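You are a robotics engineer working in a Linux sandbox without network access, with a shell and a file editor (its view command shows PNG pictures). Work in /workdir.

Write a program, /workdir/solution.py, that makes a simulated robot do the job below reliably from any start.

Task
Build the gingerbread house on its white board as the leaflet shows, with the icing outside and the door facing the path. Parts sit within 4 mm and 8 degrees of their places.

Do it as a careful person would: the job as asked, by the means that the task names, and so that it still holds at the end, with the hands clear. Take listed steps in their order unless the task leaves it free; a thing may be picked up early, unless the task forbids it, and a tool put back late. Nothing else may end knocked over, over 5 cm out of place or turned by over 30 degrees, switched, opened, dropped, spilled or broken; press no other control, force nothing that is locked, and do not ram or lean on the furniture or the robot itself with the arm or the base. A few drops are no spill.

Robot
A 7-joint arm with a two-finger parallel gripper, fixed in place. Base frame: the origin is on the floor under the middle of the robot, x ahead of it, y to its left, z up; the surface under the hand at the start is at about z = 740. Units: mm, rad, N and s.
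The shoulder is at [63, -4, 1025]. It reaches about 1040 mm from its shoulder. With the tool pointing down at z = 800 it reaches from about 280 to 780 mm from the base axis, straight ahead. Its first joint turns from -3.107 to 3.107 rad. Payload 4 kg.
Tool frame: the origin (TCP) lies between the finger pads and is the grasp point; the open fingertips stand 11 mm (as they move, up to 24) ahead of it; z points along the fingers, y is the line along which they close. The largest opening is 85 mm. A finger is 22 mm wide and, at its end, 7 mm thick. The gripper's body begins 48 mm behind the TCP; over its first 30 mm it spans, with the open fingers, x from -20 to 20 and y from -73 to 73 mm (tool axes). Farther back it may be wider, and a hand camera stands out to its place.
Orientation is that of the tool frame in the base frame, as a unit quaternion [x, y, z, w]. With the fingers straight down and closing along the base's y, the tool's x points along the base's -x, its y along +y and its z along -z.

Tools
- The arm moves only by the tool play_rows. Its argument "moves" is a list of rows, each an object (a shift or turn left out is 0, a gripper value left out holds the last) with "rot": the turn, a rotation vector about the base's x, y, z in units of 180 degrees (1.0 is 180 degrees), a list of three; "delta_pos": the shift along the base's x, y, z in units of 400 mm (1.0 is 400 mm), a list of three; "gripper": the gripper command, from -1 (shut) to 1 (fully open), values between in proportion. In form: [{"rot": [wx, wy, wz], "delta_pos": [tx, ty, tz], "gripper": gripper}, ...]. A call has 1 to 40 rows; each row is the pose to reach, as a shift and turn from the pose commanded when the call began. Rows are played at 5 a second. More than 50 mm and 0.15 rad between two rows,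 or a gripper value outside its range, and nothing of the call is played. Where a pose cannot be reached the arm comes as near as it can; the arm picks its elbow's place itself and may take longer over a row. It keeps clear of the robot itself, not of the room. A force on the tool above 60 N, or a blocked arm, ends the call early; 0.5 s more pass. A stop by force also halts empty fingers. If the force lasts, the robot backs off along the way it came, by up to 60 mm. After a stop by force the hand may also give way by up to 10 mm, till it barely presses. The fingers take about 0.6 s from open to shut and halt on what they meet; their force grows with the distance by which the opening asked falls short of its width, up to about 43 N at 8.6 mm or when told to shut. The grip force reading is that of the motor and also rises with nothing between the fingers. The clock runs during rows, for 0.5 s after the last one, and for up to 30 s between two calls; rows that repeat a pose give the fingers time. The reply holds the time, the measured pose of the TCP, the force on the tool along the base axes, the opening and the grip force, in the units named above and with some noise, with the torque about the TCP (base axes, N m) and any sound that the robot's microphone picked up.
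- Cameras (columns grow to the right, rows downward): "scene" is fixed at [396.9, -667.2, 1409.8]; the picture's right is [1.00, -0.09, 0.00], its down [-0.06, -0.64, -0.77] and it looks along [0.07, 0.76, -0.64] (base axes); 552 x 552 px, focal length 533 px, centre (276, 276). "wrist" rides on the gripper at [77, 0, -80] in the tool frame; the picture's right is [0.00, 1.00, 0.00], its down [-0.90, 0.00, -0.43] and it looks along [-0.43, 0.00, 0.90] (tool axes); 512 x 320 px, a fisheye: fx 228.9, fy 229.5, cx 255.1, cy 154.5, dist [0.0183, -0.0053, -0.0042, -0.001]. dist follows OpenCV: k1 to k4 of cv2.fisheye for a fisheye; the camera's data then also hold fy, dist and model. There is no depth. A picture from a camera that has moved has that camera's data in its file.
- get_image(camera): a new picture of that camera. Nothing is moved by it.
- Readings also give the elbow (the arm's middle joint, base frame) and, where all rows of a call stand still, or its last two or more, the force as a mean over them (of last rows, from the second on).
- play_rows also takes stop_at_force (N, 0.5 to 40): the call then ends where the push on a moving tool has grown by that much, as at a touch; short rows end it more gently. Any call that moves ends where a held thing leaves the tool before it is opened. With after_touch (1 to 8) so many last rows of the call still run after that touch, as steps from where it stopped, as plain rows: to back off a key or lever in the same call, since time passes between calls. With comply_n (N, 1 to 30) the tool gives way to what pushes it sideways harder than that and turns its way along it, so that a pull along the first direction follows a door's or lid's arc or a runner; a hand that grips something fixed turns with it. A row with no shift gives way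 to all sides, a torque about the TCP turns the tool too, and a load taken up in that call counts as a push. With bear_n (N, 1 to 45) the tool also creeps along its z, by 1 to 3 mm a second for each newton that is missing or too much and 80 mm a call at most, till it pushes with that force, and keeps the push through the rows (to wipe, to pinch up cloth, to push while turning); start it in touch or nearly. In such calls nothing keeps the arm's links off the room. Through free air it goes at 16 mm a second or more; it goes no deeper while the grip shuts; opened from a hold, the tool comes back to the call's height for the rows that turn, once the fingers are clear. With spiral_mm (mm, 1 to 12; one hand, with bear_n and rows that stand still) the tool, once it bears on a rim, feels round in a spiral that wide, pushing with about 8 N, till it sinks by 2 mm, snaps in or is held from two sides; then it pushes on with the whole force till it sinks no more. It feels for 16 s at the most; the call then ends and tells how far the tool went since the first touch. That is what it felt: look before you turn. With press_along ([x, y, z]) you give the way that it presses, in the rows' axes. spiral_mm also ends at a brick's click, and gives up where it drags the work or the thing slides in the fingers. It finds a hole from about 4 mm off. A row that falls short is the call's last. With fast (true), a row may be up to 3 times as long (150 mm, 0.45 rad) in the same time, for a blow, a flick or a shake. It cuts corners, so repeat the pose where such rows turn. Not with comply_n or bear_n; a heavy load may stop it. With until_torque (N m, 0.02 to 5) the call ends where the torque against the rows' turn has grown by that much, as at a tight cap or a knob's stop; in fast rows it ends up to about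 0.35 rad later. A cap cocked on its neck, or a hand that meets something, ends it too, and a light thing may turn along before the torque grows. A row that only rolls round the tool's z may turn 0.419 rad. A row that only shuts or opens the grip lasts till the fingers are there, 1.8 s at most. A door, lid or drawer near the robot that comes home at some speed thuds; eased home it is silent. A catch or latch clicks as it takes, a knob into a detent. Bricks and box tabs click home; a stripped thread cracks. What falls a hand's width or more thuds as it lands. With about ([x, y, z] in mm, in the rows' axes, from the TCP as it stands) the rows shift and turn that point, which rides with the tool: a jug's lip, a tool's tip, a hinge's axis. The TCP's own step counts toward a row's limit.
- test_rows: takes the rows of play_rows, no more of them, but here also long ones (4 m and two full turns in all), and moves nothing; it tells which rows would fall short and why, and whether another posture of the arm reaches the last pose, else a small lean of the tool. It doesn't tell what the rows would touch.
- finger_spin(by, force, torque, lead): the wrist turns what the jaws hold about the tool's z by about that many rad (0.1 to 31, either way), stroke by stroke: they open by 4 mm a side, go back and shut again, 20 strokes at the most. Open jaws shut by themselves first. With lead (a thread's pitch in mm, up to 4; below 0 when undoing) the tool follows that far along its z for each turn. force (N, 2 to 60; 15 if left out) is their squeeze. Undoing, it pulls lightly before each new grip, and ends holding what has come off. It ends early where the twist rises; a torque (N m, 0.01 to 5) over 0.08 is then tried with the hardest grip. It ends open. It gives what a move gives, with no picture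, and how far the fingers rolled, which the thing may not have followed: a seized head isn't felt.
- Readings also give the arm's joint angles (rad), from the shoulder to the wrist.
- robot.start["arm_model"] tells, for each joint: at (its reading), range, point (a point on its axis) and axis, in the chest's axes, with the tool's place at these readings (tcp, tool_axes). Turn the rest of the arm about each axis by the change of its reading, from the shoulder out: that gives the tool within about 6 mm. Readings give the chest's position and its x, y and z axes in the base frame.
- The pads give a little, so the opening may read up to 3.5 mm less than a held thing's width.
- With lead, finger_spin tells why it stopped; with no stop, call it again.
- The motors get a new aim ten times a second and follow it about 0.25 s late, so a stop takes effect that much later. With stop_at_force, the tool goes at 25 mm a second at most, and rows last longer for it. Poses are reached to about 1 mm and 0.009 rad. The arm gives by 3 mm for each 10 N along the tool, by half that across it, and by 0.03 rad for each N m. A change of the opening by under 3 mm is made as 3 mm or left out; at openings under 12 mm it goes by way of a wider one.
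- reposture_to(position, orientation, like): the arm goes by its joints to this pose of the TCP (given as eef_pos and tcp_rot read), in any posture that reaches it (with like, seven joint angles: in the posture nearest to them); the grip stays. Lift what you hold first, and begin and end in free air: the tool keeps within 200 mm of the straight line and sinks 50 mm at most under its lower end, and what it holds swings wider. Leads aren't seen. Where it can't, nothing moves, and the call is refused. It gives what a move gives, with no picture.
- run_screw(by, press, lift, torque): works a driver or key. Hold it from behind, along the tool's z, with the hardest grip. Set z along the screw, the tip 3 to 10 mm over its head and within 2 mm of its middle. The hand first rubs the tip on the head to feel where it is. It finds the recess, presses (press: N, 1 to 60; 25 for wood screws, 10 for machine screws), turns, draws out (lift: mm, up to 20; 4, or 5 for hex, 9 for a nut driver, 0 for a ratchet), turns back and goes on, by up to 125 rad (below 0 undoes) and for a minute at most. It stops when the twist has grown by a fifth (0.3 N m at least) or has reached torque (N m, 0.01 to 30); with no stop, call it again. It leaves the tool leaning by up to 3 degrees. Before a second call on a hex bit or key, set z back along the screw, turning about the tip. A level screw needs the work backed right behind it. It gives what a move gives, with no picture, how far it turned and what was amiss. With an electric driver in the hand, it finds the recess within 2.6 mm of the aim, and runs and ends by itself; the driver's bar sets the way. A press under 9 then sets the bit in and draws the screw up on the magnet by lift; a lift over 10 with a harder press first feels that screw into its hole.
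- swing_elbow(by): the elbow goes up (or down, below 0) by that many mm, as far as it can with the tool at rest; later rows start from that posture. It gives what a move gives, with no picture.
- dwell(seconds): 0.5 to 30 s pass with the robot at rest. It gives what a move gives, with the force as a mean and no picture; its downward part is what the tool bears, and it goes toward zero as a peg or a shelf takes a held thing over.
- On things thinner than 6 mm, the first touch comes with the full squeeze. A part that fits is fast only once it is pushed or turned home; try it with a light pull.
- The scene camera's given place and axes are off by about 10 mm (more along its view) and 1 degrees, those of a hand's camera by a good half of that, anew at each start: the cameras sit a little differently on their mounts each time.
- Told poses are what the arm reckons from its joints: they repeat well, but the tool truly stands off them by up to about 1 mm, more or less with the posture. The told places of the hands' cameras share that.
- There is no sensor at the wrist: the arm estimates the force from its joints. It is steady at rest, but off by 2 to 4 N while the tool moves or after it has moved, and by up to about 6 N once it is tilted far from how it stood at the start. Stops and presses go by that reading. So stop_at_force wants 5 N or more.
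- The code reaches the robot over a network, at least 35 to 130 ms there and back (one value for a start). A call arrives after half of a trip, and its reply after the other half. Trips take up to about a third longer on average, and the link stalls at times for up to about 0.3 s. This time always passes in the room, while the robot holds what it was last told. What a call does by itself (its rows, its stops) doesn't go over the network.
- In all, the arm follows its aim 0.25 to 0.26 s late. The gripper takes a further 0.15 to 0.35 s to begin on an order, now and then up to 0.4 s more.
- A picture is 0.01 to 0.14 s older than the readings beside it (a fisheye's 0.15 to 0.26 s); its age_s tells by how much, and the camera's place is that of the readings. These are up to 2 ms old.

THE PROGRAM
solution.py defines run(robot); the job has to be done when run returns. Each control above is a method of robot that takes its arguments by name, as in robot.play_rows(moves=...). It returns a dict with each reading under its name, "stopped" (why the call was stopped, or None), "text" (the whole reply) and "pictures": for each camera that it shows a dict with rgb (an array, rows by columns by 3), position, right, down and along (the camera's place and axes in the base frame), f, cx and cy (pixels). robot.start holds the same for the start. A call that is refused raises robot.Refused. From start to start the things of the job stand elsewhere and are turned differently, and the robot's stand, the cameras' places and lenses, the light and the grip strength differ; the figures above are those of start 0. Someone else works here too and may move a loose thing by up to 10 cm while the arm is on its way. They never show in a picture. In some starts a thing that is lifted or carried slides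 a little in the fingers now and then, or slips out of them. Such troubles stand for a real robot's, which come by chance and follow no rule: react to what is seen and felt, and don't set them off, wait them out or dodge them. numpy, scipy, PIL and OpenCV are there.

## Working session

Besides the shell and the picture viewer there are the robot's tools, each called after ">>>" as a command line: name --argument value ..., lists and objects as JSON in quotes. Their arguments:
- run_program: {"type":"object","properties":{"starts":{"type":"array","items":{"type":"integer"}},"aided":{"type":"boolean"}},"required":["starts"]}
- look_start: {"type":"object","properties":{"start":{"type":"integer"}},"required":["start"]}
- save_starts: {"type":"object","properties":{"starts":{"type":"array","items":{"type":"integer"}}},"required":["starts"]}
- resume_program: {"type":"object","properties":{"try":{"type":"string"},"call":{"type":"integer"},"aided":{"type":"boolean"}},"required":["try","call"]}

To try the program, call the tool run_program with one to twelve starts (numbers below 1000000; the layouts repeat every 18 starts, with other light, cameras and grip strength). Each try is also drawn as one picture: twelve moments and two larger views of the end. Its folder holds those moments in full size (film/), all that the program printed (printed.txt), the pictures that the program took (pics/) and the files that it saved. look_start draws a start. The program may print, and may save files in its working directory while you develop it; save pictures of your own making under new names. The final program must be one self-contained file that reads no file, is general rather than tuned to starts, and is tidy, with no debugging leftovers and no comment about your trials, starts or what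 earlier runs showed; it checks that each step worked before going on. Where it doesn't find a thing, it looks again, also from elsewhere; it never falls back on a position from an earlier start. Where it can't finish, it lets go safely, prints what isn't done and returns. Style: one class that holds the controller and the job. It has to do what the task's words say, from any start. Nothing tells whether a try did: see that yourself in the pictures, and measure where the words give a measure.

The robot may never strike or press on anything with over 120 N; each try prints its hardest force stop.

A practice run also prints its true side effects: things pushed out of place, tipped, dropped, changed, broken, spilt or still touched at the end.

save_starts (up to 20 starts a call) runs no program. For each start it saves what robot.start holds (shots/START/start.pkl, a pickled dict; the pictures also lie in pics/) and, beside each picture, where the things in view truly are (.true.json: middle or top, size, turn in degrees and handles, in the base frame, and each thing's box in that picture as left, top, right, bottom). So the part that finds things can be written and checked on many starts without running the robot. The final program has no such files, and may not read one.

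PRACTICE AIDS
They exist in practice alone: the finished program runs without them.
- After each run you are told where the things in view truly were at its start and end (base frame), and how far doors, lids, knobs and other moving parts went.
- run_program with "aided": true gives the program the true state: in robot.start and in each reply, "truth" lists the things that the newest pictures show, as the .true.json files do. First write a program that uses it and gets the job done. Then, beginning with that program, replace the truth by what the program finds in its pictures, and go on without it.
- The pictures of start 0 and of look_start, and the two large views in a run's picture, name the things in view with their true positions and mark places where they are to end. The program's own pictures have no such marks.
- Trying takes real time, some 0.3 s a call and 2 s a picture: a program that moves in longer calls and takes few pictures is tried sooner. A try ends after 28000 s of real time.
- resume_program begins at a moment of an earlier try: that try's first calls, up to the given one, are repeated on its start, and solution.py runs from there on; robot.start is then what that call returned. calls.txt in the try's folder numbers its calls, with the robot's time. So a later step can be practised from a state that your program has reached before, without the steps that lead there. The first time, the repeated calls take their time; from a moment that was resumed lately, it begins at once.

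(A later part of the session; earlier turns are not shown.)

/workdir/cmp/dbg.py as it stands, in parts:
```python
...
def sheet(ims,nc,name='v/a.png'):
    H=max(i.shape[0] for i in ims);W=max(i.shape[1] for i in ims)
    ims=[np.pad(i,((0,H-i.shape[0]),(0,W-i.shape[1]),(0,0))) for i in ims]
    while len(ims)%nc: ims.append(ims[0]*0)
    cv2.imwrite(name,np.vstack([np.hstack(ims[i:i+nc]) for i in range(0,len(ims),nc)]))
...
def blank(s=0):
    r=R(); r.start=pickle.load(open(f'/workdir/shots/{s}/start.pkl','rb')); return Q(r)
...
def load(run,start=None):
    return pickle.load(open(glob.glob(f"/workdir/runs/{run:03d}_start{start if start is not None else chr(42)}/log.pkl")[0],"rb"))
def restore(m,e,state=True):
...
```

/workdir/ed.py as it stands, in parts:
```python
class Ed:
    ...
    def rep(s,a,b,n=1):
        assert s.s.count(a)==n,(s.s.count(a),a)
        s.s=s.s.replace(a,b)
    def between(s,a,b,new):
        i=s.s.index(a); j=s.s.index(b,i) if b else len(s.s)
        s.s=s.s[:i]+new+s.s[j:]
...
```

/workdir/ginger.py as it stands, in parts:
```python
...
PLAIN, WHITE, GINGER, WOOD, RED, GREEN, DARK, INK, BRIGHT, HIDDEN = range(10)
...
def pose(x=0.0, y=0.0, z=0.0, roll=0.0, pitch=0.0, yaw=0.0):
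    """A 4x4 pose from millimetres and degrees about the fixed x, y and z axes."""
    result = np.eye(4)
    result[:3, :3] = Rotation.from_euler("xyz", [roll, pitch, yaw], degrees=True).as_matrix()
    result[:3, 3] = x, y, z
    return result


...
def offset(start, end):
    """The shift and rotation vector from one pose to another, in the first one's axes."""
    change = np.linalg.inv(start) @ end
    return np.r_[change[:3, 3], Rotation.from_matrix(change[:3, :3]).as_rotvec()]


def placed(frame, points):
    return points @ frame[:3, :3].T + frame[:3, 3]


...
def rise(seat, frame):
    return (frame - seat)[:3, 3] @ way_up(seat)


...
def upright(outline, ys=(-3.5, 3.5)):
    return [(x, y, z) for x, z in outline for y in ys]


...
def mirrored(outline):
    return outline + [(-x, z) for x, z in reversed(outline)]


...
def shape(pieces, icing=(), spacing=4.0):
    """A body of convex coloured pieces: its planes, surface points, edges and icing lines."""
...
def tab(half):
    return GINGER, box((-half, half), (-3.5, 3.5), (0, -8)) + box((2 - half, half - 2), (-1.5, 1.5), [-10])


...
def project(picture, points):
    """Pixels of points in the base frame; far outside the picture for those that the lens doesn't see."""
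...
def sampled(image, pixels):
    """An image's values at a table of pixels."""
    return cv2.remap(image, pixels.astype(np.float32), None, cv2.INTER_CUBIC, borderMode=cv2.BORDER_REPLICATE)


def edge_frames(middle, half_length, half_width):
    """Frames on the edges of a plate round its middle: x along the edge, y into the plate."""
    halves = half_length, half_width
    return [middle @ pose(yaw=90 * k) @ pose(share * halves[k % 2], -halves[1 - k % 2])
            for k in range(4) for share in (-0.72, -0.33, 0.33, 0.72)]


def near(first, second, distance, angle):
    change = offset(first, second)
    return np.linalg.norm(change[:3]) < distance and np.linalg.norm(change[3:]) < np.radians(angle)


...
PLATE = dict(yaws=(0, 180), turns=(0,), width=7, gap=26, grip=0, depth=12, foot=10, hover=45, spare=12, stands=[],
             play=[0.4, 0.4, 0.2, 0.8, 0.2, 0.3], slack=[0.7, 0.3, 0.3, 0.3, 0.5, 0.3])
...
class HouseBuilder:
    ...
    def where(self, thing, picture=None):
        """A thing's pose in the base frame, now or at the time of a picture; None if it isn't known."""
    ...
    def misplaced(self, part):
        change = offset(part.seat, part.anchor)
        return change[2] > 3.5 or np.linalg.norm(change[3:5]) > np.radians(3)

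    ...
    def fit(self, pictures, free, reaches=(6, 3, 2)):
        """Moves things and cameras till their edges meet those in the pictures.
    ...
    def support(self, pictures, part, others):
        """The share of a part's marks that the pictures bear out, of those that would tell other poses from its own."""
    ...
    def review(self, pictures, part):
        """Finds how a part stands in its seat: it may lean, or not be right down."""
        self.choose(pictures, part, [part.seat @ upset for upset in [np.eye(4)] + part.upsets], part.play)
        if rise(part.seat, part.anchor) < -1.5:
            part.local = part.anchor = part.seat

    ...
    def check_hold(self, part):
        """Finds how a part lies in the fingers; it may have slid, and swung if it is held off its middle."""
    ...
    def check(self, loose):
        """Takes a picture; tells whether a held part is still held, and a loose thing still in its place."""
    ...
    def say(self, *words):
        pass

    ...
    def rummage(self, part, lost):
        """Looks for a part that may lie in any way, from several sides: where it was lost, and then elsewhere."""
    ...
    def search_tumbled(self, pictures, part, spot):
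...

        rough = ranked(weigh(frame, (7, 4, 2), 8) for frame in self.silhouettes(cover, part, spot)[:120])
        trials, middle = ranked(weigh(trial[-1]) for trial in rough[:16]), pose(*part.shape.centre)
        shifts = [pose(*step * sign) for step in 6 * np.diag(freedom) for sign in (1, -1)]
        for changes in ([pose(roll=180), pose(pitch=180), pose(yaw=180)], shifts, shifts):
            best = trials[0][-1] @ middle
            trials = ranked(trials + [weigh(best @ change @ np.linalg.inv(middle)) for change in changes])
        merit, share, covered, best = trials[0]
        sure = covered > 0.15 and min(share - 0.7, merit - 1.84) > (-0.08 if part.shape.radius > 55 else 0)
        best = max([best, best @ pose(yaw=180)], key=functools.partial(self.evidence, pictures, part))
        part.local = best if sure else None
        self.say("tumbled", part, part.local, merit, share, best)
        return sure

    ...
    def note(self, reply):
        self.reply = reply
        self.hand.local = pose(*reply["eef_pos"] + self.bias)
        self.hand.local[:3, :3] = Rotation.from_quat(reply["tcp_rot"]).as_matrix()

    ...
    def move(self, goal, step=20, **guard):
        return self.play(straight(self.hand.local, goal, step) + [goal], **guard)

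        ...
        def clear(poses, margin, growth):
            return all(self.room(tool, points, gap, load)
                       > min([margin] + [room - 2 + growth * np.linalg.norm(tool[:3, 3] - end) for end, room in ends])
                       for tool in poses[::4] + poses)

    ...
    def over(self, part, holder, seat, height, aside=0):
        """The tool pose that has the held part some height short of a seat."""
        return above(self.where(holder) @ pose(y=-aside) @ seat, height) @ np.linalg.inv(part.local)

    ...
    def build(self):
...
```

View /workdir/v/a.png

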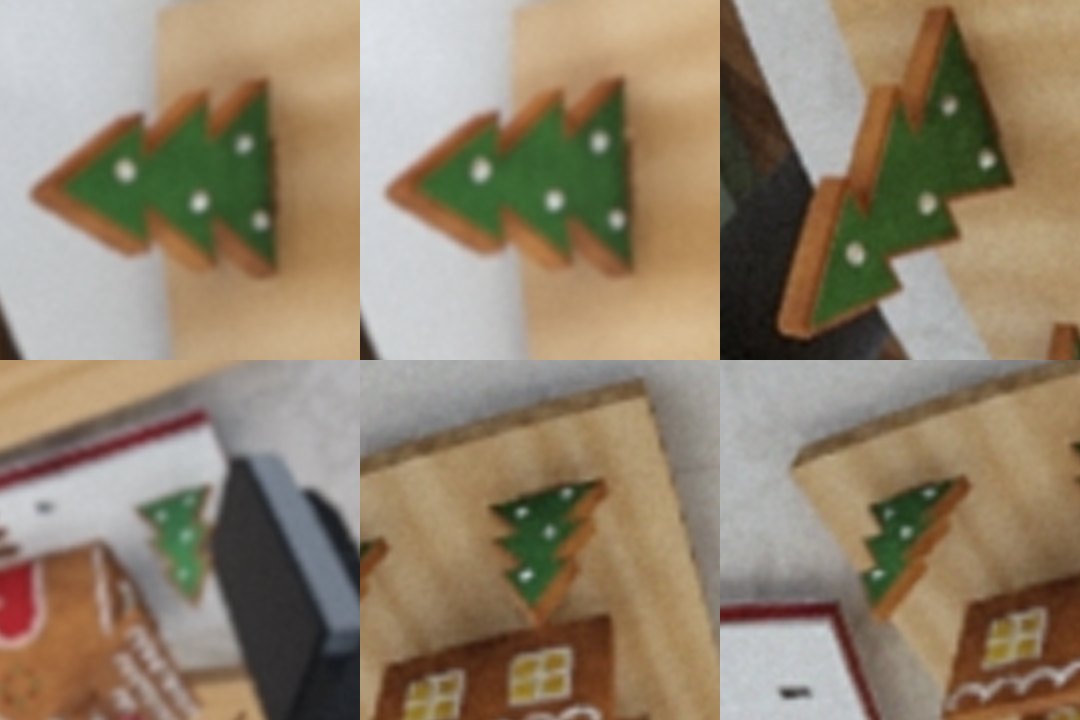

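```bash
cd /workdir && cat t58.py; cat ed.py; cat mkfinal.py; ls runs | sed 's/_start.*//' | uniq -c | tail -25 | tr '\n' ' '; du -sh runs; df -h . | tail -1; grep -h "choose tree.*True" runs/0[3-5]*/dev.txt | wc -l; grep "choose tree.*True" runs/0[3-4]*/dev.txt | cut -c1-150
```

```text
# how often can a fallen part be brought to its place (planning only)
from t50 import *
import collections,ginger,functools
for n in 'board_shape rack_shape leaflet_shape gable_shape wall_shape tree_shape roof_shape chimney_shape stick_shape hand_shape'.split(): setattr(ginger,n,functools.lru_cache(None)(getattr(ginger,n)))
S=pickle.load(open('states.pkl','rb')); rng=np.random.default_rng(int(sys.argv[2]) if len(sys.argv)>2 else 0)
kinds=sys.argv[1].split(','); stat=collections.Counter(); blocked=[]; t0=time.time()
for lay,(run,seq) in sorted(S.items()):
    for k,e,seat in seq:
        b=load(None,e); part=b.things[k]
        if part.name.split()[-1] not in kinds: continue
        step=[s for s in STEPS if s[0]==part.name][0]
        place=min(step[1],key=lambda p:np.linalg.norm((p-seat)[:3,3]))
        h,s=b.origins[k]; A=(b.where(h)@s)[:2,3]; B=(b.board.local@place)[:2,3]
        for rep in range(2):
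            b=load(None,e); part=b.things[k]; part.parent=None; part.tumbled=True
            for _ in range(300):
                u=np.clip(rng.uniform(-.3,1.5),0,1); xy=A+u*(B-A)+rng.normal(0,45,2)
                z=TABLE
                for sup,hw in ((b.board,(130,100)),(b.rack,(85,150)),(b.tray,(90,150))):
                    q=placed(np.linalg.inv(sup.local),np.r_[xy,750])
                    if abs(q[0])<hw[0]-8 and abs(q[1])<hw[1]-8: z=sup.local[2,3]
                turn=part.lies[rng.integers(2)]
                if part.name=='chimney' and rng.random()<.3: turn=[pose(pitch=90),pose(pitch=-90),pose(roll=180)][rng.integers(3)]
                part.local=pose(*xy,z,yaw=rng.uniform(0,360))@resting(part.shape,turn,0)
                if b.clearance(part)>-1 and xy[0]>370: break
            else: continue
            first=part.local; chain=[]
            def carry(part,grasp,holder,seat,aside=0):
                chain.append(getattr(holder,'name','table')+('*' if grasp.rim else ''))
                b.settle(part,holder,seat@pose(yaw=part.turns[grasp.target]))
            def shift(holder,part,place):
                if holder is None or holder.shifted or not b.shifts(holder,part,place) or not any(o.parent is holder and o.name in("wall","door gable","window gable") for o in b.parts): return False
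                holder.local=b.shifts(holder,part,place)[0]; holder.shifted=True; chain.append('shift '+holder.name); return True
            def lay_flat(part):
                for pinch in b.pinches(part,part.local)[:12] if part.parent is None else []:
                    landing=b.landing(part,pinch)
                    if landing is not None:
                        f=landing@np.linalg.inv(pinch.tool); part.local=levelled(f,placed(f,part.shape.corners)[:,2].min()); chain.append('flat'); return True
                return False
            b.lay_flat=lay_flat; b.carry=carry; b.shift=shift; t=time.time()
            pick=[g for g in b.rim_grasps(part,first) if np.isfinite(strain(first@g.tool)) and np.isfinite(strain(above(first,70)@g.tool))]
            pts=b.obstacles(part); free=[g for g in pick if all(b.room(above(first,z)@g.tool,pts,g.gap)>5 for z in (6,20,40))]
            if False:
                stat[part.name,'blocked']+=1; print(lay,k,rep,part.name,'blocked',p6(first),'reach',len(pick),flush=True)
                blocked.append((lay,k,first)); pickle.dump(blocked,open('blocked_%s.pkl'%kinds[0],'wb')); continue
            try:
                for _ in range(5):
                    b.install(part,place,0)
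                    if part.parent is b.board: break
                ok='ok' if part.parent is b.board else 'loop'
            except RuntimeError: ok='stuck'
            stat[part.name,ok]+=1
            if ok=='ok' and time.time()-t>60: print('slow',part.name,chain,round(time.time()-t),flush=True)
            if ok!='ok':
                pick=[g for g in b.rim_grasps(part,first) if np.isfinite(strain(first@g.tool)) and np.isfinite(strain(above(first,70)@g.tool))]
                free=[g for g in pick if all(b.room(above(first,z)@g.tool,b.obstacles(part),g.gap)>5 for z in (6,20,40))]
                print(lay,k,rep,part.name,ok,chain,p6(first),'reach',len(pick),'free',len(free),'%.0fs'%(time.time()-t),flush=True)
    print('LAY',lay,sorted(stat.items()),round(time.time()-t0),flush=True)
class Ed:
    def __init__(s,f='ginger.py'): s.f=f; s.s=open(f).read()
    def rep(s,a,b,n=1):
        assert s.s.count(a)==n,(s.s.count(a),a)
        s.s=s.s.replace(a,b)
    def between(s,a,b,new):
        i=s.s.index(a); j=s.s.index(b,i) if b else len(s.s)
        s.s=s.s[:i]+new+s.s[j:]
    def __enter__(s): return s
    def __exit__(s,t,*a):
        if t is None: open(s.f,'w').write(s.s)
import re,ast,sys
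s=open('ginger.py').read()
s=s.replace('''    def say(self, *words):
        pass

''','')
s=s.replace('''            if self.rack.local is None:
                self.survey()
''','''            self.survey()
''')
s=re.sub(r'\n *self\.say\(.*\)(?=\n)','',s)
assert 'say(' not in s
t=ast.parse(s)
out=sys.argv[1] if len(sys.argv)>1 else 'final.py'
open(out,'w').write(s)
print(out,len(s.split('\n')),'lines; too long:',[i+1 for i,l in enumerate(s.split('\n')) if len(l)>120])
# unused locals / names
for f in ast.walk(t):
    if isinstance(f,ast.FunctionDef):
        st={n.id for n in ast.walk(f) if isinstance(n,ast.Name) and isinstance(n.ctx,ast.Store)}|{a.arg for a in f.args.args}
        ld={n.id for n in ast.walk(f) if isinstance(n,ast.Name) and isinstance(n.ctx,ast.Load)}
        u=st-ld-{'_','self'}
        if u: print('unused in',f.name,u)
        if len(re.findall(r'\b'+f.name+r'\b',s))<2 and f.name not in('run','__init__'): print('never called',f.name)
for n in t.body:
    if isinstance(n,ast.Assign):
        for x in ast.walk(n.targets[0]):
            if isinstance(x,ast.Name) and len(re.findall(r'\b'+x.id+r'\b',s))<2: print('unused const',x.id)
      1 028       1 029       1 030       1 031      12 032      12 033       8 034       6 035       6 036      12 037       4 038      12 039       1 040       1 041       1 042       1 043       1 044       8 045       1 046      12 047       1 048       6 049       1 050       8 051       1 052 18G	runs
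/dev/vda        252G   20G   62G  24% /
14
runs/032_start50/dev.txt:   choose tree [0.59 0.84 0.83 0.82 0.51 0.36] True [ 0.26 -0.09 -4.69 -0.14 -0.65 -0.15]
runs/032_start54/dev.txt:   choose tree [0.24 0.53 0.38] True [-0.4   0.13 -5.93 -0.11  1.39 -0.  ]
runs/032_start57/dev.txt:   choose tree [0.17 0.43 0.25] True [-0.32  0.12 -5.23 -0.37 -0.94  0.  ]
runs/032_start59/dev.txt:   choose tree [0.23 0.49 0.36] True [ 1.52  0.17 -5.28 -0.01  0.09 -0.03]
runs/032_start59/dev.txt:   choose tree [0.59 0.69 0.67 0.59 0.32 0.33] True [-1.17 -0.19 -4.65 -0.08 -0.86  0.57]
runs/032_start60/dev.txt:   choose tree [0.64] True [-0.92  0.13 -5.02 -0.33 -0.6   0.36]
runs/034_start5/dev.txt:   choose tree [0.27 0.49 0.48] True [ 0.04  0.13 -5.05 -0.19 -0.06 -0.01]
runs/035_start7/dev.txt:   choose tree [0.25 0.51 0.41] True [ 0.16  0.12 -5.11 -0.06  0.37 -0.01]
runs/036_start8/dev.txt:   choose tree [0.3  0.5  0.49] True [-0.33  0.11 -3.98 -0.77  1.55  0.03]
runs/045_start5/dev.txt:   choose tree [0.29 0.5  0.49] True [-0.12  0.14 -5.23 -0.05  0.33 -0.01]
```

```bash
cd /workdir && cat > t74.py <<'EOF'
from dbg import *
m=blank(0); ims=[]
def rect(p,T,y,s=9):
    xs=np.arange(-28,28,1/s); zs=np.arange(72,-14,-1/s); X,Z=np.meshgrid(xs,zs)
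    P=placed(T,np.stack([X,np.full_like(X,y),Z],-1)); im=np.clip(sampled(p.rgb,project(p,P))[...,::-1]*230,0,255).astype(np.uint8)
    f=lambda x,z:(int((x+28)*s),int((72-z)*s))
    for side in ([(22, 0), (9.4, 23),(18, 23), (7, 44),(13, 44), (0, 66)],):
        cv2.polylines(im,[np.array([f(*q) for q in mirrored(side)])],True,(255,0,0),1)
    return im
L=load(52,33)
for i in (87,91):
    p=restore(m,L[i]); ims.append(rect(p,pose(535.07,371.06,759.5,-90,0,-166.2),-3.5))
L=load(45,33); p=restore(m,L[37]); ims.append(rect(p,m.where(m.things[8]),3.5))
sheet(ims,3)
EOF
python t74.py
```

```text
(no output)
```

View /workdir/v/a.png

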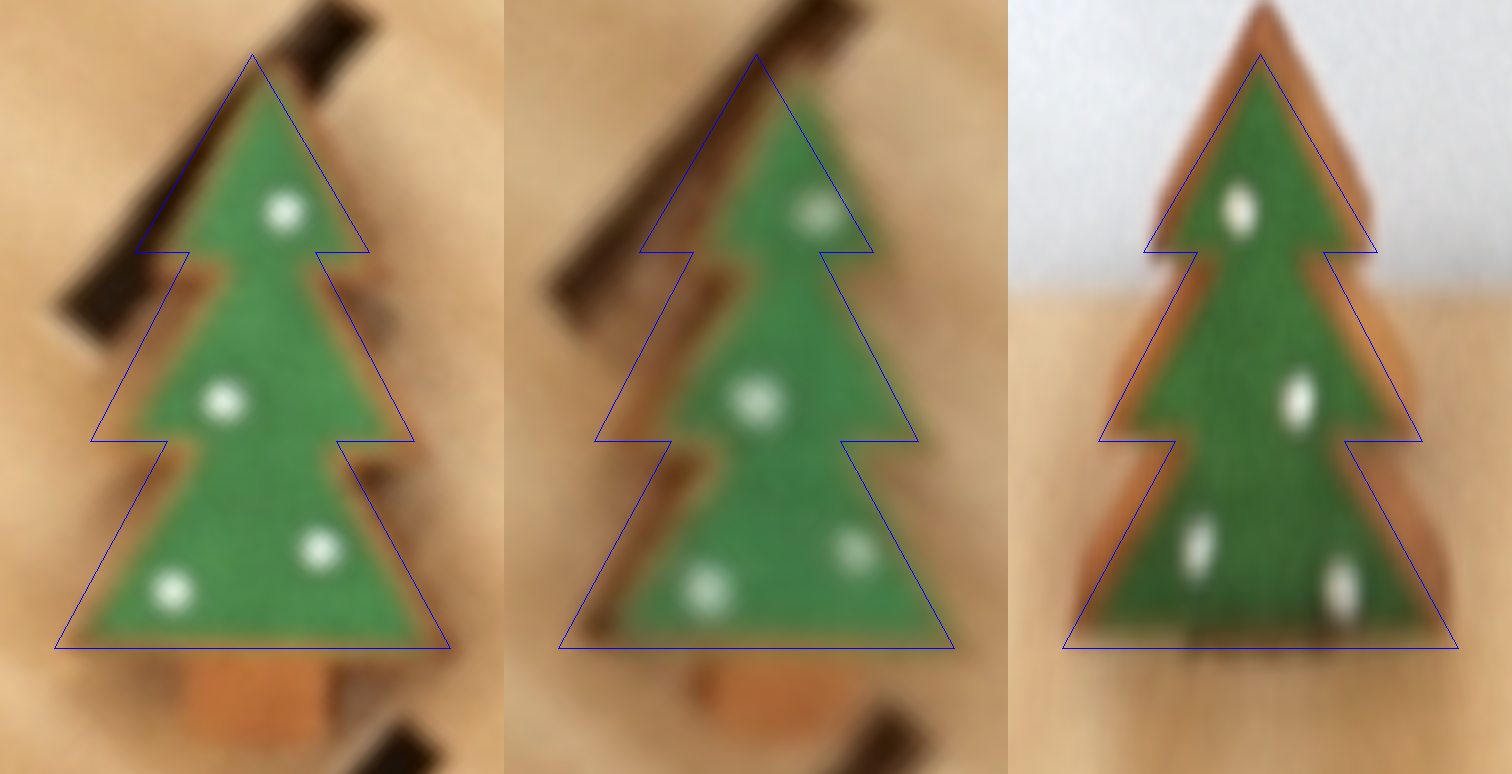

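```bash
cd /workdir && cat > t75.py <<'EOF'
from dbg import *
import ginger,collections,time,re
def tree(ys,pt):
    tiers = [mirrored(side) for side in ([(22, 0), (9.4, 23)], [(18, 23), (7, 44)], [(13, 44), (0, 66)])]
    painted = [mirrored(side) for side in pt]
    return shape([(GINGER, upright(tier)) for tier in tiers] + [tab(8)] + [(GREEN, upright(tier, ys)) for tier in painted], spacing=3)
OLD=([(19.4, 1.5), (7.7, 23)], [(15.4, 24.5), (5.3, 44)], [(10.4, 45.5), (0, 63)])
NEW=([(19.4, 1.5), (7.9, 23.3)], [(15.7, 23.3), (5.7, 43.7)], [(11.2, 43.7), (0, 64.5)])
M={'old':tree((-3.8,-3),OLD),'new':tree((-3.55,3.55),NEW),'bare':shape([(GINGER, upright(mirrored(s))) for s in ([(22, 0), (9.4, 23)], [(18, 23), (7, 44)], [(13, 44), (0, 66)])]+[tab(8)],spacing=3)}
def cases(runs):
    out=[]
    for f in sorted(sum((glob.glob(f'runs/{r:03d}_*/log.pkl') for r in runs),[])):
        L=pickle.load(open(f,'rb'))
        for i,e in enumerate(L[:-1]):
            th=e['state'][0]
            if e['camera']=='wrist' and L[i+1]['camera']=='scene':
                for k in (8,9):
                    if th[k][0]==-1 and e['lifted']: out.append((f,i,k,e,L[i+1],L[i+2]['state']))
    return out
if __name__=='__main__':
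    if sys.argv[1]=='make':
        C=cases([37,39]); print(len(C)); pickle.dump(C[::2],open('treehold.pkl','wb')); sys.exit()
    C=pickle.load(open('treehold.pkl','rb')); m=blank(0); log=[]; m.say=lambda *w:log.append(w)
    for name in sys.argv[1].split(','):
        res=collections.defaultdict(list); sh=[]
        for f,i,k,e,s,after in C:
            for d in eval(sys.argv[2]):
                m.picture=restore(m,e); t=m.things[k]
                for x in m.things[8:10]: x.shape=M.get(name,x.shape)
                side=restore(m,s,False); m.note(e['reply']); m.hand.local=m.picture.tool; side.tool=m.picture.tool; m.eyes['scene'].local=after[1]['scene'][0]; m.side_view=lambda:[side]
                t.grasp=SimpleNamespace(pads=pose(z=12),slack=t.slack); t.lifted=True; true=t.anchor; t.gripped=true@pose(z=max(d,0))
                t.local=t.anchor=true@pose(z=d); log.clear(); m.check_hold(t)
                res[d].append(offset(true,t.local)[[0,2]]); 
                if d==0: sh.append(log[0][2][0])
        print(name,'share',np.nanpercentile(sh,[5,25,50]),'nan',np.isnan(sh).sum())
        for d,v in res.items():
            v=np.array(v); print('  ',d,'n',len(v),'z pct',np.percentile(v[:,1],[2,25,50,75,98]),'bad',(np.abs(v[:,1])>3).sum(),'x',np.abs(v[:,0]).max().round(1),(np.abs(v[:,0])>2).sum(),flush=True)
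EOF
python t75.py make && (python t75.py old "[0,5,10]" > o1.txt & python t75.py new,bare "[0,5,10]" > o2.txt; wait; cat o1.txt o2.txt)
```

```text
0
old share nan nan 0
new share nan nan 0
bare share nan nan 0
numpy/lib/_nanfunctions_impl.py:1616: RuntimeWarning: Mean of empty slice
  return np.nanmean(a, axis, out=out, keepdims=keepdims)
numpy/lib/_nanfunctions_impl.py:1616: RuntimeWarning: Mean of empty slice
  return np.nanmean(a, axis, out=out, keepdims=keepdims)
```

```bash
cd /workdir && ls runs/037_* runs/039_* | head -12; ls runs/*/log.pkl | sed 's/_start.*//' | uniq -c | tail -22 | tr '\n' ' '; grep -l "carry tree" runs/0[2-5]*/dev.txt | sed 's/_start.*//' | uniq -c | tr '\n' ' '
```

```text
runs/037_start74:
calls.txt
film
film.png
pics
printed.txt
solution.py

runs/037_start75:
calls.txt
film
film.png
      4 runs/025      12 runs/026       1 runs/027       1 runs/028       1 runs/029       1 runs/030       1 runs/031      12 runs/032       8 runs/034       6 runs/035       6 runs/036       4 runs/038       1 runs/041       1 runs/042       1 runs/043       1 runs/044       8 runs/045       1 runs/046       6 runs/049       1 runs/050       8 runs/051       1 runs/052      11 runs/021      10 runs/022       1 runs/023       4 runs/024      12 runs/026      12 runs/032       2 runs/038       1 runs/041       1 runs/052 
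```

```bash
cd /workdir && sed -i 's/C=cases(\[37,39\])/C=cases([32,38])/; s/C\[::2\]/C/' t75.py && python t75.py make && (python t75.py old "[0,5,10]" > o1.txt & python t75.py new,bare "[0,5,10]" > o2.txt; wait; cat o1.txt o2.txt)
```

```text
118
old share [0.61 0.71 0.75] nan 0
   0 n 118 z pct [-3.25 -0.    0.13  0.22  0.49] bad 3 x 1.3 0
   5 n 118 z pct [-3.98 -0.03  0.59  1.71  4.97] bad 18 x 2.4 2
   10 n 118 z pct [-4.27 -0.63  0.35  0.98  9.27] bad 12 x 3.4 8
new share [0.55 0.67 0.71] nan 0
   0 n 118 z pct [-4.64  0.05  0.2   0.37  0.74] bad 4 x 1.3 0
   5 n 118 z pct [-3.99 -0.33  0.82  1.65  4.25] bad 10 x 2.2 1
   10 n 118 z pct [-4.45 -0.43  0.47  1.41  9.55] bad 10 x 3.4 7
bare share [0.63 0.74 0.79] nan 0
   0 n 118 z pct [-2.37  0.14  0.3   0.43  0.97] bad 3 x 0.8 0
   5 n 118 z pct [-2.36  0.26  1.01  2.35  5.06] bad 24 x 2.7 1
   10 n 118 z pct [-3.11 -0.29  0.73  1.55 10.28] bad 16 x 3.4 10
```

```bash
cd /workdir && cp ginger.py old/ginger_v17.py && python - <<'EOF'
from ed import Ed
with Ed() as e:
    e.between('    painted = [mirrored(side)\n','def roof_shape','''    painted = [mirrored(side)
               for side in ([(19.4, 1.5), (7.9, 23.3)], [(15.7, 23.3), (5.7, 43.7)], [(11.2, 43.7), (0, 64.5)])]
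    return shape([(GINGER, upright(tier)) for tier in tiers] + [tab(8)]
                 + [(GREEN, upright(tier, (-3.55, 3.55))) for tier in painted], spacing=3)


''')
    e.rep('''                      for length in (4, 8, 13, 19, 26) for turn in {0, 7 * np.sign(lever) * (abs(lever) > 15)}]
''','''                      for length in (4, 8, 13, 19, 26) for turn in {0, 7 * np.sign(lever) * (abs(lever) > 15)}]
            slides += [] if near(part.gripped, part.anchor, 1, 1) else [part.gripped]
''')
    e.rep('''        self.check(None)
        part.anchor, part.lifted = part.local, True
''','''        self.check(None)
        part.anchor, part.gripped, part.lifted = part.local, part.local, True
''')
    e.rep('''        self.say("in hand", offset(part.anchor, part.local))
        part.anchor, part.lifted = part.local, True
''','''        self.say("in hand", offset(part.anchor, part.local))
        part.anchor, part.gripped, part.lifted = part.local, part.local, True
''')
    e.rep('''        """Lowers a held part into a seat, and stirs it if it catches on the rim; tells whether it is home."""
''','''        """Lowers a held part into a seat, by feel if it has slid, and stirs it on the rim; tells whether it is home."""
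''')
    e.rep('''            self.move(self.over(part, holder, seat, -1), 1.5, stop_at_force=9)
''','''            slid = rise(self.hand.local @ part.anchor, self.hand.local @ part.gripped)
            self.move(self.over(part, holder, seat, -1 - slid * (slid > 3)), 1.5, stop_at_force=9)
''')
EOF
cat > t76.py <<'EOF'
from t75 import *
m=blank(0); L=load(52,33)
for idx in ((59,60),(61,62),(65,)):
    pics=[restore(m,L[i],i==idx[0]) for i in idx]; t=[x for x in m.things if x.name=='tree' and x.parent is m.rack][0]
    restore(m,L[idx[-1]+1]) if len(idx)>1 else None
    t.parent=m.rack
    for s in (pose(),pose(z=6,pitch=15),pose(z=6,pitch=-15)):
        t.local=t.seat@s; sh=m.fit(pics,[(t,[3,.5,3,1,5,1])],(7,4,2)); print(idx,p6(s),o6(offset(t.seat,t.local)),sh)
EOF
python t76.py
```

```text
(59, 60) [0. 0. 0. 0. 0. 0.] [-6.12  1.04 -1.22 -0.61 13.84  2.61] [np.float64(0.9027777777777778)]
(59, 60) [ 0.  0.  6.  0. 15.  0.] [-3.63  1.14  6.9  -0.82 19.84  1.12] [np.float64(0.878048780487805)]
(59, 60) [  0.   0.   6.   0. -15.   0.] [ -1.96   0.69   2.18  -0.47 -19.17   0.33] [np.float64(0.45)]
(61, 62) [0. 0. 0. 0. 0. 0.] [ 1.66 -0.72  4.68 -1.06 -2.36  0.27] [np.float64(0.8007033997655334)]
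(61, 62) [ 0.  0.  6.  0. 15.  0.] [-0.79 -0.56  8.8   0.12 19.91  0.26] [np.float64(0.9956076134699854)]
(61, 62) [  0.   0.   6.   0. -15.   0.] [ 4.2  -0.73  6.44 -0.93 -5.01  0.34] [np.float64(0.8493626882966396)]
(65,) [0. 0. 0. 0. 0. 0.] [-2.12 -0.6   2.18  0.75 -0.47 -0.6 ] [np.float64(0.56)]
(65,) [ 0.  0.  6.  0. 15.  0.] [-0.75 -0.14  5.74  0.18 18.02  0.18] [np.float64(0.8876404494382023)]
(65,) [  0.   0.   6.   0. -15.   0.] [  1.44  -0.13   8.31   1.87 -13.35  -1.54] [np.float64(0.4222222222222222)]
```

```bash
cd /workdir && python - <<'EOF'
from ed import Ed
with Ed() as e:
    e.rep('''    "tree": dict(PLATE, pivots=[(0, 46, 0)], upsets=[pose(z=6)], rims=[(0, 23.3, 0, 36, 2.3)],
                 edges=edge_frames(pose(z=34, roll=90), 10, 16)),''','''    "tree": dict(PLATE, pivots=[(0, 46, 0)], upsets=[pose(z=6), pose(z=7.2, pitch=19), pose(z=7.2, pitch=-19)],
                 rims=[(0, 23.3, 0, 36, 2.3)], edges=edge_frames(pose(z=34, roll=90), 10, 16)),''')
EOF
cat > t77.py <<'EOF'
from t75 import *
m=blank(0); log=[]; m.say=lambda *w:log.append(w); name=sys.argv[1]; ups=m.things[8].upsets[:1 if name=='old' else 3]
sh=[]; n=0; bad=[]; pres=[]
for f in sorted(sum((glob.glob(f'runs/{r:03d}_*/log.pkl') for r in (32,38,41,35,36)),[])):
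    L=pickle.load(open(f,'rb'))
    for i,e in enumerate(L[:-2]):
        if e['camera']!='wrist' or e['tag'] not in('release','inspect','approach','reach','recover'): continue
        th=e['state'][0]; two=L[i+1]['camera']=='scene' and e['tag'] in('release','inspect','recover'); nxt=L[i+1+(L[i+1]['camera']=='scene')]
        for k in (8,9):
            if th[k][0] not in(0,1) or nxt['state'][0][k][0]!=th[k][0]: continue
            pics=[restore(m,e)]
            for t,(p,l) in list(zip(m.things,nxt['state'][0]))[:3]: t.local=l
            if two: pics.append(restore(m,L[i+1],False)); m.eyes['scene'].local=nxt['state'][1]['scene'][0]
            t=m.things[k]; t.upsets=ups
            for x in m.things[8:10]: x.shape=M.get(name,x.shape)
            if m.misplaced(t): continue
            t.local=t.anchor=t.seat; others=[t.seat@u for u in ups]
            s=m.support(pics,t,others)
            if not two and not s<.35: sh.append(s); continue
            log.clear(); m.review(pics,t); sh.append(log[0][2][0]); n+=1
            if log[0][3]: bad.append((f[5:16],i,e['tag'],k,np.round(log[0][2],2),o6(log[0][4]).round(1),m.misplaced(t)))
print(name,n,'share',np.nanpercentile(sh,[2,10,50]),np.isfinite(sh).sum(),len(sh)); [print(*b) for b in bad]
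EOF
python t77.py old > o1.txt & python t77.py cur > o2.txt; wait; cat o1.txt o2.txt
```

```text
old 617 share [0.28 0.41 0.58] 995 3120
032_start54 7 reach 8 [0.24 0.53 0.38] [-0.4  0.1 -5.9 -0.1  1.4 -0. ] False
032_start57 7 reach 8 [0.17 0.43 0.25] [-0.3  0.1 -5.2 -0.4 -0.9  0. ] False
032_start57 138 reach 9 [0.22 0.51 0.15] [ 0.3 -0.1 -3.8  0.7  0.4  0. ] False
032_start59 14 reach 9 [0.23 0.49 0.36] [ 1.5  0.2 -5.3 -0.   0.1 -0. ] False
035_start7/ 7 reach 8 [0.25 0.51 0.41] [ 0.2  0.1 -5.1 -0.1  0.4 -0. ] False
036_start8/ 8 reach 9 [0.3  0.5  0.49] [-0.3  0.1 -4.  -0.8  1.6  0. ] False
cur 759 share [0.17 0.33 0.59] 1457 3120
032_start52 13 approach 8 [0.18 0.49 0.24 0.22 0.23] [-3.4  0.2 -3.8 -0.2 -2.6  0. ] False
032_start52 18 approach 9 [0.13 0.49 0.48 0.26 0.42] [-0.4  0.1 -2.8 -1.3 -9.1 -0. ] False
032_start52 64 approach 8 [0.18 0.55 0.36 0.28 0.4 ] [-5.2  0.5 -5.6 -0.7 -1.   0.1] False
032_start52 64 approach 9 [0.15 0.51 0.3  0.23 0.34] [-6.3  0.4 -4.5 -0.3  0.4  0.1] False
032_start52 91 approach 8 [0.27 0.61 0.42 0.32 0.42] [-4.5  0.3 -5.2 -0.5 -0.9  0. ] False
032_start52 91 approach 9 [0.26 0.5  0.4  0.25 0.28] [-5.5  0.3 -3.9 -0.2  0.1  0.1] False
032_start52 93 approach 8 [0.15 0.5  0.45 0.21 0.38] [-6.7  0.3 -1.6 -0.1 -1.1  0. ] False
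032_start52 93 approach 9 [0.19 0.55 0.51 0.23 0.33] [-6.8  0.2 -1.2 -0.2  1.   0.1] False
032_start53 14 reach 9 [0.17 0.43 0.4  0.15 0.17] [ 3.4  0.1 -3.4 -0.1 -1.6 -0. ] False
032_start54 7 reach 9 [0.16 0.44 0.26 0.2  0.15] [ 2.7  0.1 -4.2 -0.1 -0.5 -0. ] False
032_start54 81 approach 9 [0.1  0.51 0.4  0.12 0.28] [-4.8  0.3 -6.1 -0.1  1.1  0. ] False
032_start54 83 approach 9 [0.18 0.51 0.34 0.11 0.29] [-7.2  0.1 -0.4  0.2  0.9  0. ] False
032_start57 137 approach 9 [0.38 0.62 0.58 0.25 0.1 ] [ 0.4 -0.2 -4.   0.4  0.4  0.1] False
032_start57 138 reach 9 [0.35 0.59 0.22 0.22 0.15] [ 0.6 -0.1 -3.6  0.4  0.   0.1] False
032_start58 6 approach 8 [0.11 0.43 0.31 0.1  0.27] [ 0.2  0.  -2.4 -0.4 -6.7 -0. ] False
032_start58 7 reach 8 [0.08 0.46 0.45 0.12 0.2 ] [-3.6  0.1 -4.4 -0.3 -0.4  0. ] False
032_start59 14 reach 9 [0.28 0.59 0.53 0.22 0.09] [ 3.4  0.2 -4.3 -0.2 -2.  -0. ] False
032_start59 63 approach 9 [0.26 0.57 0.33 0.13 0.29] [-4.8  0.2 -5.  -0.4 -0.3  0. ] False
032_start59 67 release 9 [0.28 0.66 0.64 0.19 0.36] [-5.7  0.2 -2.7 -0.4 -0.2  0.1] False
032_start61 81 approach 8 [0.11 0.45 0.43 0.17 0.43] [ 0.7  0.1 -4.2 -1.  -7.3 -0. ] False
035_start0/ 6 approach 9 [0.28 0.48 0.47 0.28 0.18] [ 4.2  0.2 -4.8 -0.3 -1.7 -0. ] False
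035_start0/ 7 reach 9 [0.22 0.46 0.37 0.24 0.23] [ 1.9  0.1 -4.5 -0.   0.1 -0. ] False
035_start0/ 45 release 9 [0.19 0.63 0.49 0.14 0.38] [-7.3  0.4 -4.2 -0.1  0.   0.1] False
035_start3/ 72 release 8 [0.3  0.53 0.54 0.32 0.45] [-3.   0.1  6.6  0.4 -4.9 -0.1] True
035_start3/ 72 release 9 [0.3  0.52 0.62 0.26 0.52] [-7.4  0.4  7.4 -0.1 -0.3 -0. ] True
035_start5/ 61 approach 9 [0.2  0.52 0.31 0.18 0.29] [-5.4  0.4 -5.7 -0.5 -0.9  0.1] False
035_start5/ 63 approach 9 [0.17 0.65  nan 0.06 0.24] [-5.3  0.3 -5.9 -0.5 -1.1  0. ] False
035_start5/ 91 approach 8 [0.1  0.51 0.25 0.13 0.28] [-5.7  0.3 -6.3 -0.5  0.8  0. ] False
035_start7/ 115 approach 8 [0.16 0.49 0.4  0.22 0.44] [ 2.2  0.  -3.9 -0.9 -7.2 -0. ] False
035_start7/ 117 approach 9 [0.24 0.46 0.48 0.15 0.3 ] [-5.5  0.3 -1.7 -0.5  2.1  0. ] False
035_start7/ 131 approach 8 [0.17 0.5  0.36 0.16 0.29] [-5.   0.2 -3.8 -0.3  0.6  0. ] False
035_start7/ 133 reach 8 [0.19 0.53 0.37 0.13 0.31] [-3.9  0.2 -4.4 -0.2 -0.4  0. ] False
035_start7/ 163 approach 8 [0.21 0.53 0.49 0.29 0.47] [-1.9  0.1 -1.5 -0.6 -7.1  0. ] True
035_start7/ 165 approach 8 [0.15 0.42 0.31 0.17 0.3 ] [-1.6  0.1 -2.2 -0.7 -6.5  0. ] False
036_start3/ 6 approach 8 [0.09 0.47 0.23 0.19 0.28] [-3.3  0.1 -3.1 -0.3 -2.7  0. ] False
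036_start3/ 41 approach 8 [0.19 0.42 0.41 0.26 0.4 ] [-0.6  0.1 -2.4 -1.3 -8.4 -0. ] False
036_start3/ 72 release 8 [0.34 0.61 0.57 0.19 0.47] [-5.9  0.4  2.8 -0.7 -1.2 -0. ] False
036_start3/ 72 release 9 [0.3  0.53 0.58 0.18 0.46] [-5.4  0.4  8.2 -0.1 -2.1 -0.1] True
036_start4/ 6 approach 8 [0.22 0.44 0.4  0.1  0.3 ] [ 0.9  0.  -3.3 -0.6 -3.9 -0. ] False
036_start8/ 89 approach 9 [0.25 0.64 0.67 0.19 0.34] [-4.6 -0.4  0.7  0.7 -0.2 -0. ] False
```

```bash
cd /workdir && python - <<'EOF'
from ed import Ed
with Ed() as e:
    e.rep('''    "tree": dict(PLATE, pivots=[(0, 46, 0)], upsets=[pose(z=6), pose(z=7.2, pitch=19), pose(z=7.2, pitch=-19)],
                 rims=[(0, 23.3, 0, 36, 2.3)], edges=edge_frames(pose(z=34, roll=90), 10, 16)),''','''    "tree": dict(PLATE, pivots=[(0, 46, 0)], upsets=[pose(z=6)], rims=[(0, 23.3, 0, 36, 2.3)],
                 edges=edge_frames(pose(z=34, roll=90), 10, 16)),''')
EOF
python t77.py cur > o1.txt & python t77.py bare > o2.txt; wait; cat o1.txt o2.txt
```

```text
cur 655 share [0.32 0.38 0.53] 726 3120
bare 609 share [0.29 0.42 0.58] 1043 3120
032_start54 7 reach 8 [0.24 0.53 0.38] [-0.4  0.1 -5.9 -0.1  1.4 -0. ] False
032_start57 7 reach 8 [0.17 0.43 0.25] [-0.3  0.1 -5.2 -0.4 -0.9  0. ] False
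032_start59 14 reach 9 [0.23 0.49 0.36] [ 1.5  0.2 -5.3 -0.   0.1 -0. ] False
035_start0/ 96 release 9 [0.29 0.53 0.55] [ 1.4 -0.4 -0.5 -0.2 -3.8  0. ] True
035_start7/ 7 reach 8 [0.25 0.51 0.41] [ 0.2  0.1 -5.1 -0.1  0.4 -0. ] False
036_start8/ 8 reach 9 [0.3  0.5  0.49] [-0.3  0.1 -4.  -0.8  1.6  0. ] False
```

```bash
cd /workdir && cat > addcase.py <<'EOF'
# addcase.py RUN START first_case_number : saves each rummage group of a run as a case
from dbg import *
import os
def add(run,start,n,idx,k,spot,true=None):
    L=load(run,start); pickle.dump(dict(k=k,spot=np.array(spot,float),groups=[[L[i] for i in idx]],true=true),open(f'fallen/{n}.pkl','wb'))
EOF
python - <<'EOF'
from addcase import *
L=load(52,33); print([(i,L[i]['tag'],L[i]['camera']) for i in range(90,97)],[L[91]['state'][0][k][0] for k in (8,9)])
k=[k for k in (8,9) if L[91]['state'][0][k][0] is None][0]
add(52,33,131,(91,92,93),k,(519,384),pose(535.07,371.06,759.5,-90,0,-166.2))
add(52,33,132,(91,92,94,95,96),k,(519,384),pose(535.07,371.06,759.5,-90,0,-166.2))
import pickle,glob
for f in glob.glob('fallen/*.pkl'):
    d=pickle.load(open(f,'rb'))
    if d['k'] in(8,9): print(f)
EOF
python t69.py "[131,132]"
```

```text
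[(90, 'side_view', 'scene'), (91, 'rummage', 'wrist'), (92, 'rummage', 'wrist'), (93, 'side_view', 'scene'), (94, 'rummage', 'wrist'), (95, 'rummage', 'wrist'), (96, 'side_view', 'scene')] [None, 0]
fallen/2.pkl
fallen/15.pkl
fallen/10.pkl
fallen/6.pkl
fallen/9.pkl
fallen/131.pkl
fallen/1.pkl
fallen/14.pkl
fallen/132.pkl
fallen/5.pkl
131 tree SURE 1.94 0.76 [0.7 0.7 0.9] ok 1 4  17s
132 tree no 1.81 0.67 [0.7 0.6 0.6 0.8 0.6] ok 4 7  24s
```

```bash
cd /workdir && python - <<'EOF'
from ed import Ed
with Ed() as e:
    e.rep('''        sure = covered > 0.15 and min(share - 0.7, merit - 1.84) > (-0.08 if part.shape.radius > 55 else 0)
''','''        distinct = part.shape.radius > 55 or covered > 0.5
        sure = covered > 0.15 and min(share - 0.7, merit - 1.84) > -0.08 * distinct
''')
EOF
cat t72.py; (python t69.py "[1,2,5,6]" > o1.txt & python t69.py "[9,10,14,15]" > o2.txt; wait; cat o1.txt o2.txt)
cat > hook.py <<'EOF'
b.cfg={'until':'roof'}
for part in b.parts:
    if part.local is None: b.rummage(part,np.array([800.,0,760]))
b.build()
EOF
echo '["045_start33", 91]' > resume.json
```

```text
from t69 import *
for i,n in eval(sys.argv[1]):
    d=pickle.load(open(f'fallen/{i}.pkl','rb')); b=blank(0); out={}
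    b.say=lambda *w:out.__setitem__(w[0],w)
    part,pics=prep(d,0,b); part.local=d['true']; part.tumbled=False
    m=[p for p in b.parts if p.name==n][0]; ph=b.add(n,m.shape,m.colour); ph.tumbled=True
    sure=b.search_tumbled(pics,ph,d['spot']); _,_,_,merit,share,T=out['tumbled']
    ph.local=None; tr=[b.traces(p,ph) for p in pics]
    cov=[cv2.remap(m,project(p,placed(T,ph.shape.tinted))[None].astype(np.float32),None,1).mean() for m,p in zip(tr,pics)]
    print(i,n[:6],'SURE' if sure else 'no','%.2f %.2f'%(merit,share),np.round(cov,1),flush=True)
1 tree no -3.40 0.28 [-0.  -0.7  0.2] DIFF 240 137 [ 637  116  843 -161   15   16] 39s
2 tree no 0.51 0.55 [-0.5  0.2 -0.8] DIFF 253 75 [670 -24 751 -23  -1 180] 41s
5 tree no 1.52 0.57 [0.6 0.2 0.5] DIFF 76 71 [ 389  353  775 -177  -76  -94] 21s
6 tree no 1.68 0.64 [0.4 0.2 0.7] DIFF 62 54 [ 391  309  790 -172   55  -77] 21s
9 tree no 1.38 0.55 [-0.   0.8  0.6] DIFF 132 145 [576 -55 761  95 -29  76] 39s
10 tree no 1.40 0.55 [-0.   0.8  0.7] DIFF 92 178 [628 -55 766 109  30 -68] 43s
14 tree no 1.04 0.61 [-0.2  0.2 -0.3] DIFF 273 164 [ 485   60  770  -30   10 -179] 28s
15 tree no 1.22 0.48 [ 0.  -0.   0.7] DIFF 44 161 [456 314 770  -4 -26  80] 20s
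```

>>> resume_program --try "045_start33" --call 201

```text
start 33: the program ran to its end; ended at 1539 s after 244 calls; force stops 0; side effects: none; picture: runs/053_start33/film.png
truly, at the start (base frame, mm): slotted house board middle [654.0, -10.0, 750.0], turned -3.0 degrees; gingerbread window gable middle [714.0, 239.0, 807.0], turned -117.0 degrees; gingerbread door gable middle [661.0, 266.0, 807.0], turned -117.0 degrees; gingerbread wall middle [607.0, 292.0, 783.0], turned -117.0 degrees; gingerbread roof middle [655.0, -230.0, 768.0], turned -91.0 degrees; gingerbread fir tree middle [519.0, 384.0, 784.0], turned -117.0 degrees; peppermint stick middle [741.0, -172.0, 781.0], turned -91.0 degrees; gingerbread wall middle [553.0, 319.0, 783.0], turned -117.0 degrees; gingerbread roof middle [498.0, -293.0, 768.0], turned 55.0 degrees; gingerbread fir tree middle [481.0, 309.0, 784.0], turned -117.0 degrees; peppermint stick middle [738.0, -292.0, 781.0], turned -91.0 degrees; gingerbread chimney middle [833.0, -188.0, 767.0], turned 59.0 degrees; wall rack middle [607.0, 292.0, 748.0], turned -117.0 degrees
truly, at the end (base frame, mm): slotted house board middle [654.0, -10.0, 750.0], turned -3.0 degrees; gingerbread window gable middle [659.0, 62.0, 811.0], turned 176.0 degrees; gingerbread door gable middle [653.0, -45.0, 811.0], turned -3.0 degrees; gingerbread wall middle [604.0, 11.0, 787.0], turned -94.0 degrees; gingerbread roof middle [614.0, 10.0, 851.0], turned -93.0 degrees; gingerbread fir tree middle [519.0, 384.0, 784.0], turned -117.0 degrees; peppermint stick middle [741.0, -172.0, 781.0], turned -91.0 degrees; gingerbread wall middle [707.0, 5.0, 787.0], turned 86.0 degrees; gingerbread roof middle [698.0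, 5.0, 851.0], turned 87.0 degrees; gingerbread fir tree middle [481.0, 309.0, 784.0], turned -117.0 degrees; peppermint stick middle [738.0, -292.0, 781.0], turned -91.0 degrees; gingerbread chimney middle [833.0, -188.0, 767.0], turned 59.0 degrees; leaflet middle [950.0, 70.0, 873.0], turned -90.0 degrees; roof rack middle [615.0, -229.0, 748.0], turned -91.0 degrees; wall rack middle [607.0, 292.0, 748.0], turned -117.0 degrees
Stopped: enough. Not done: tree, tree, chimney, stick, stick.
```

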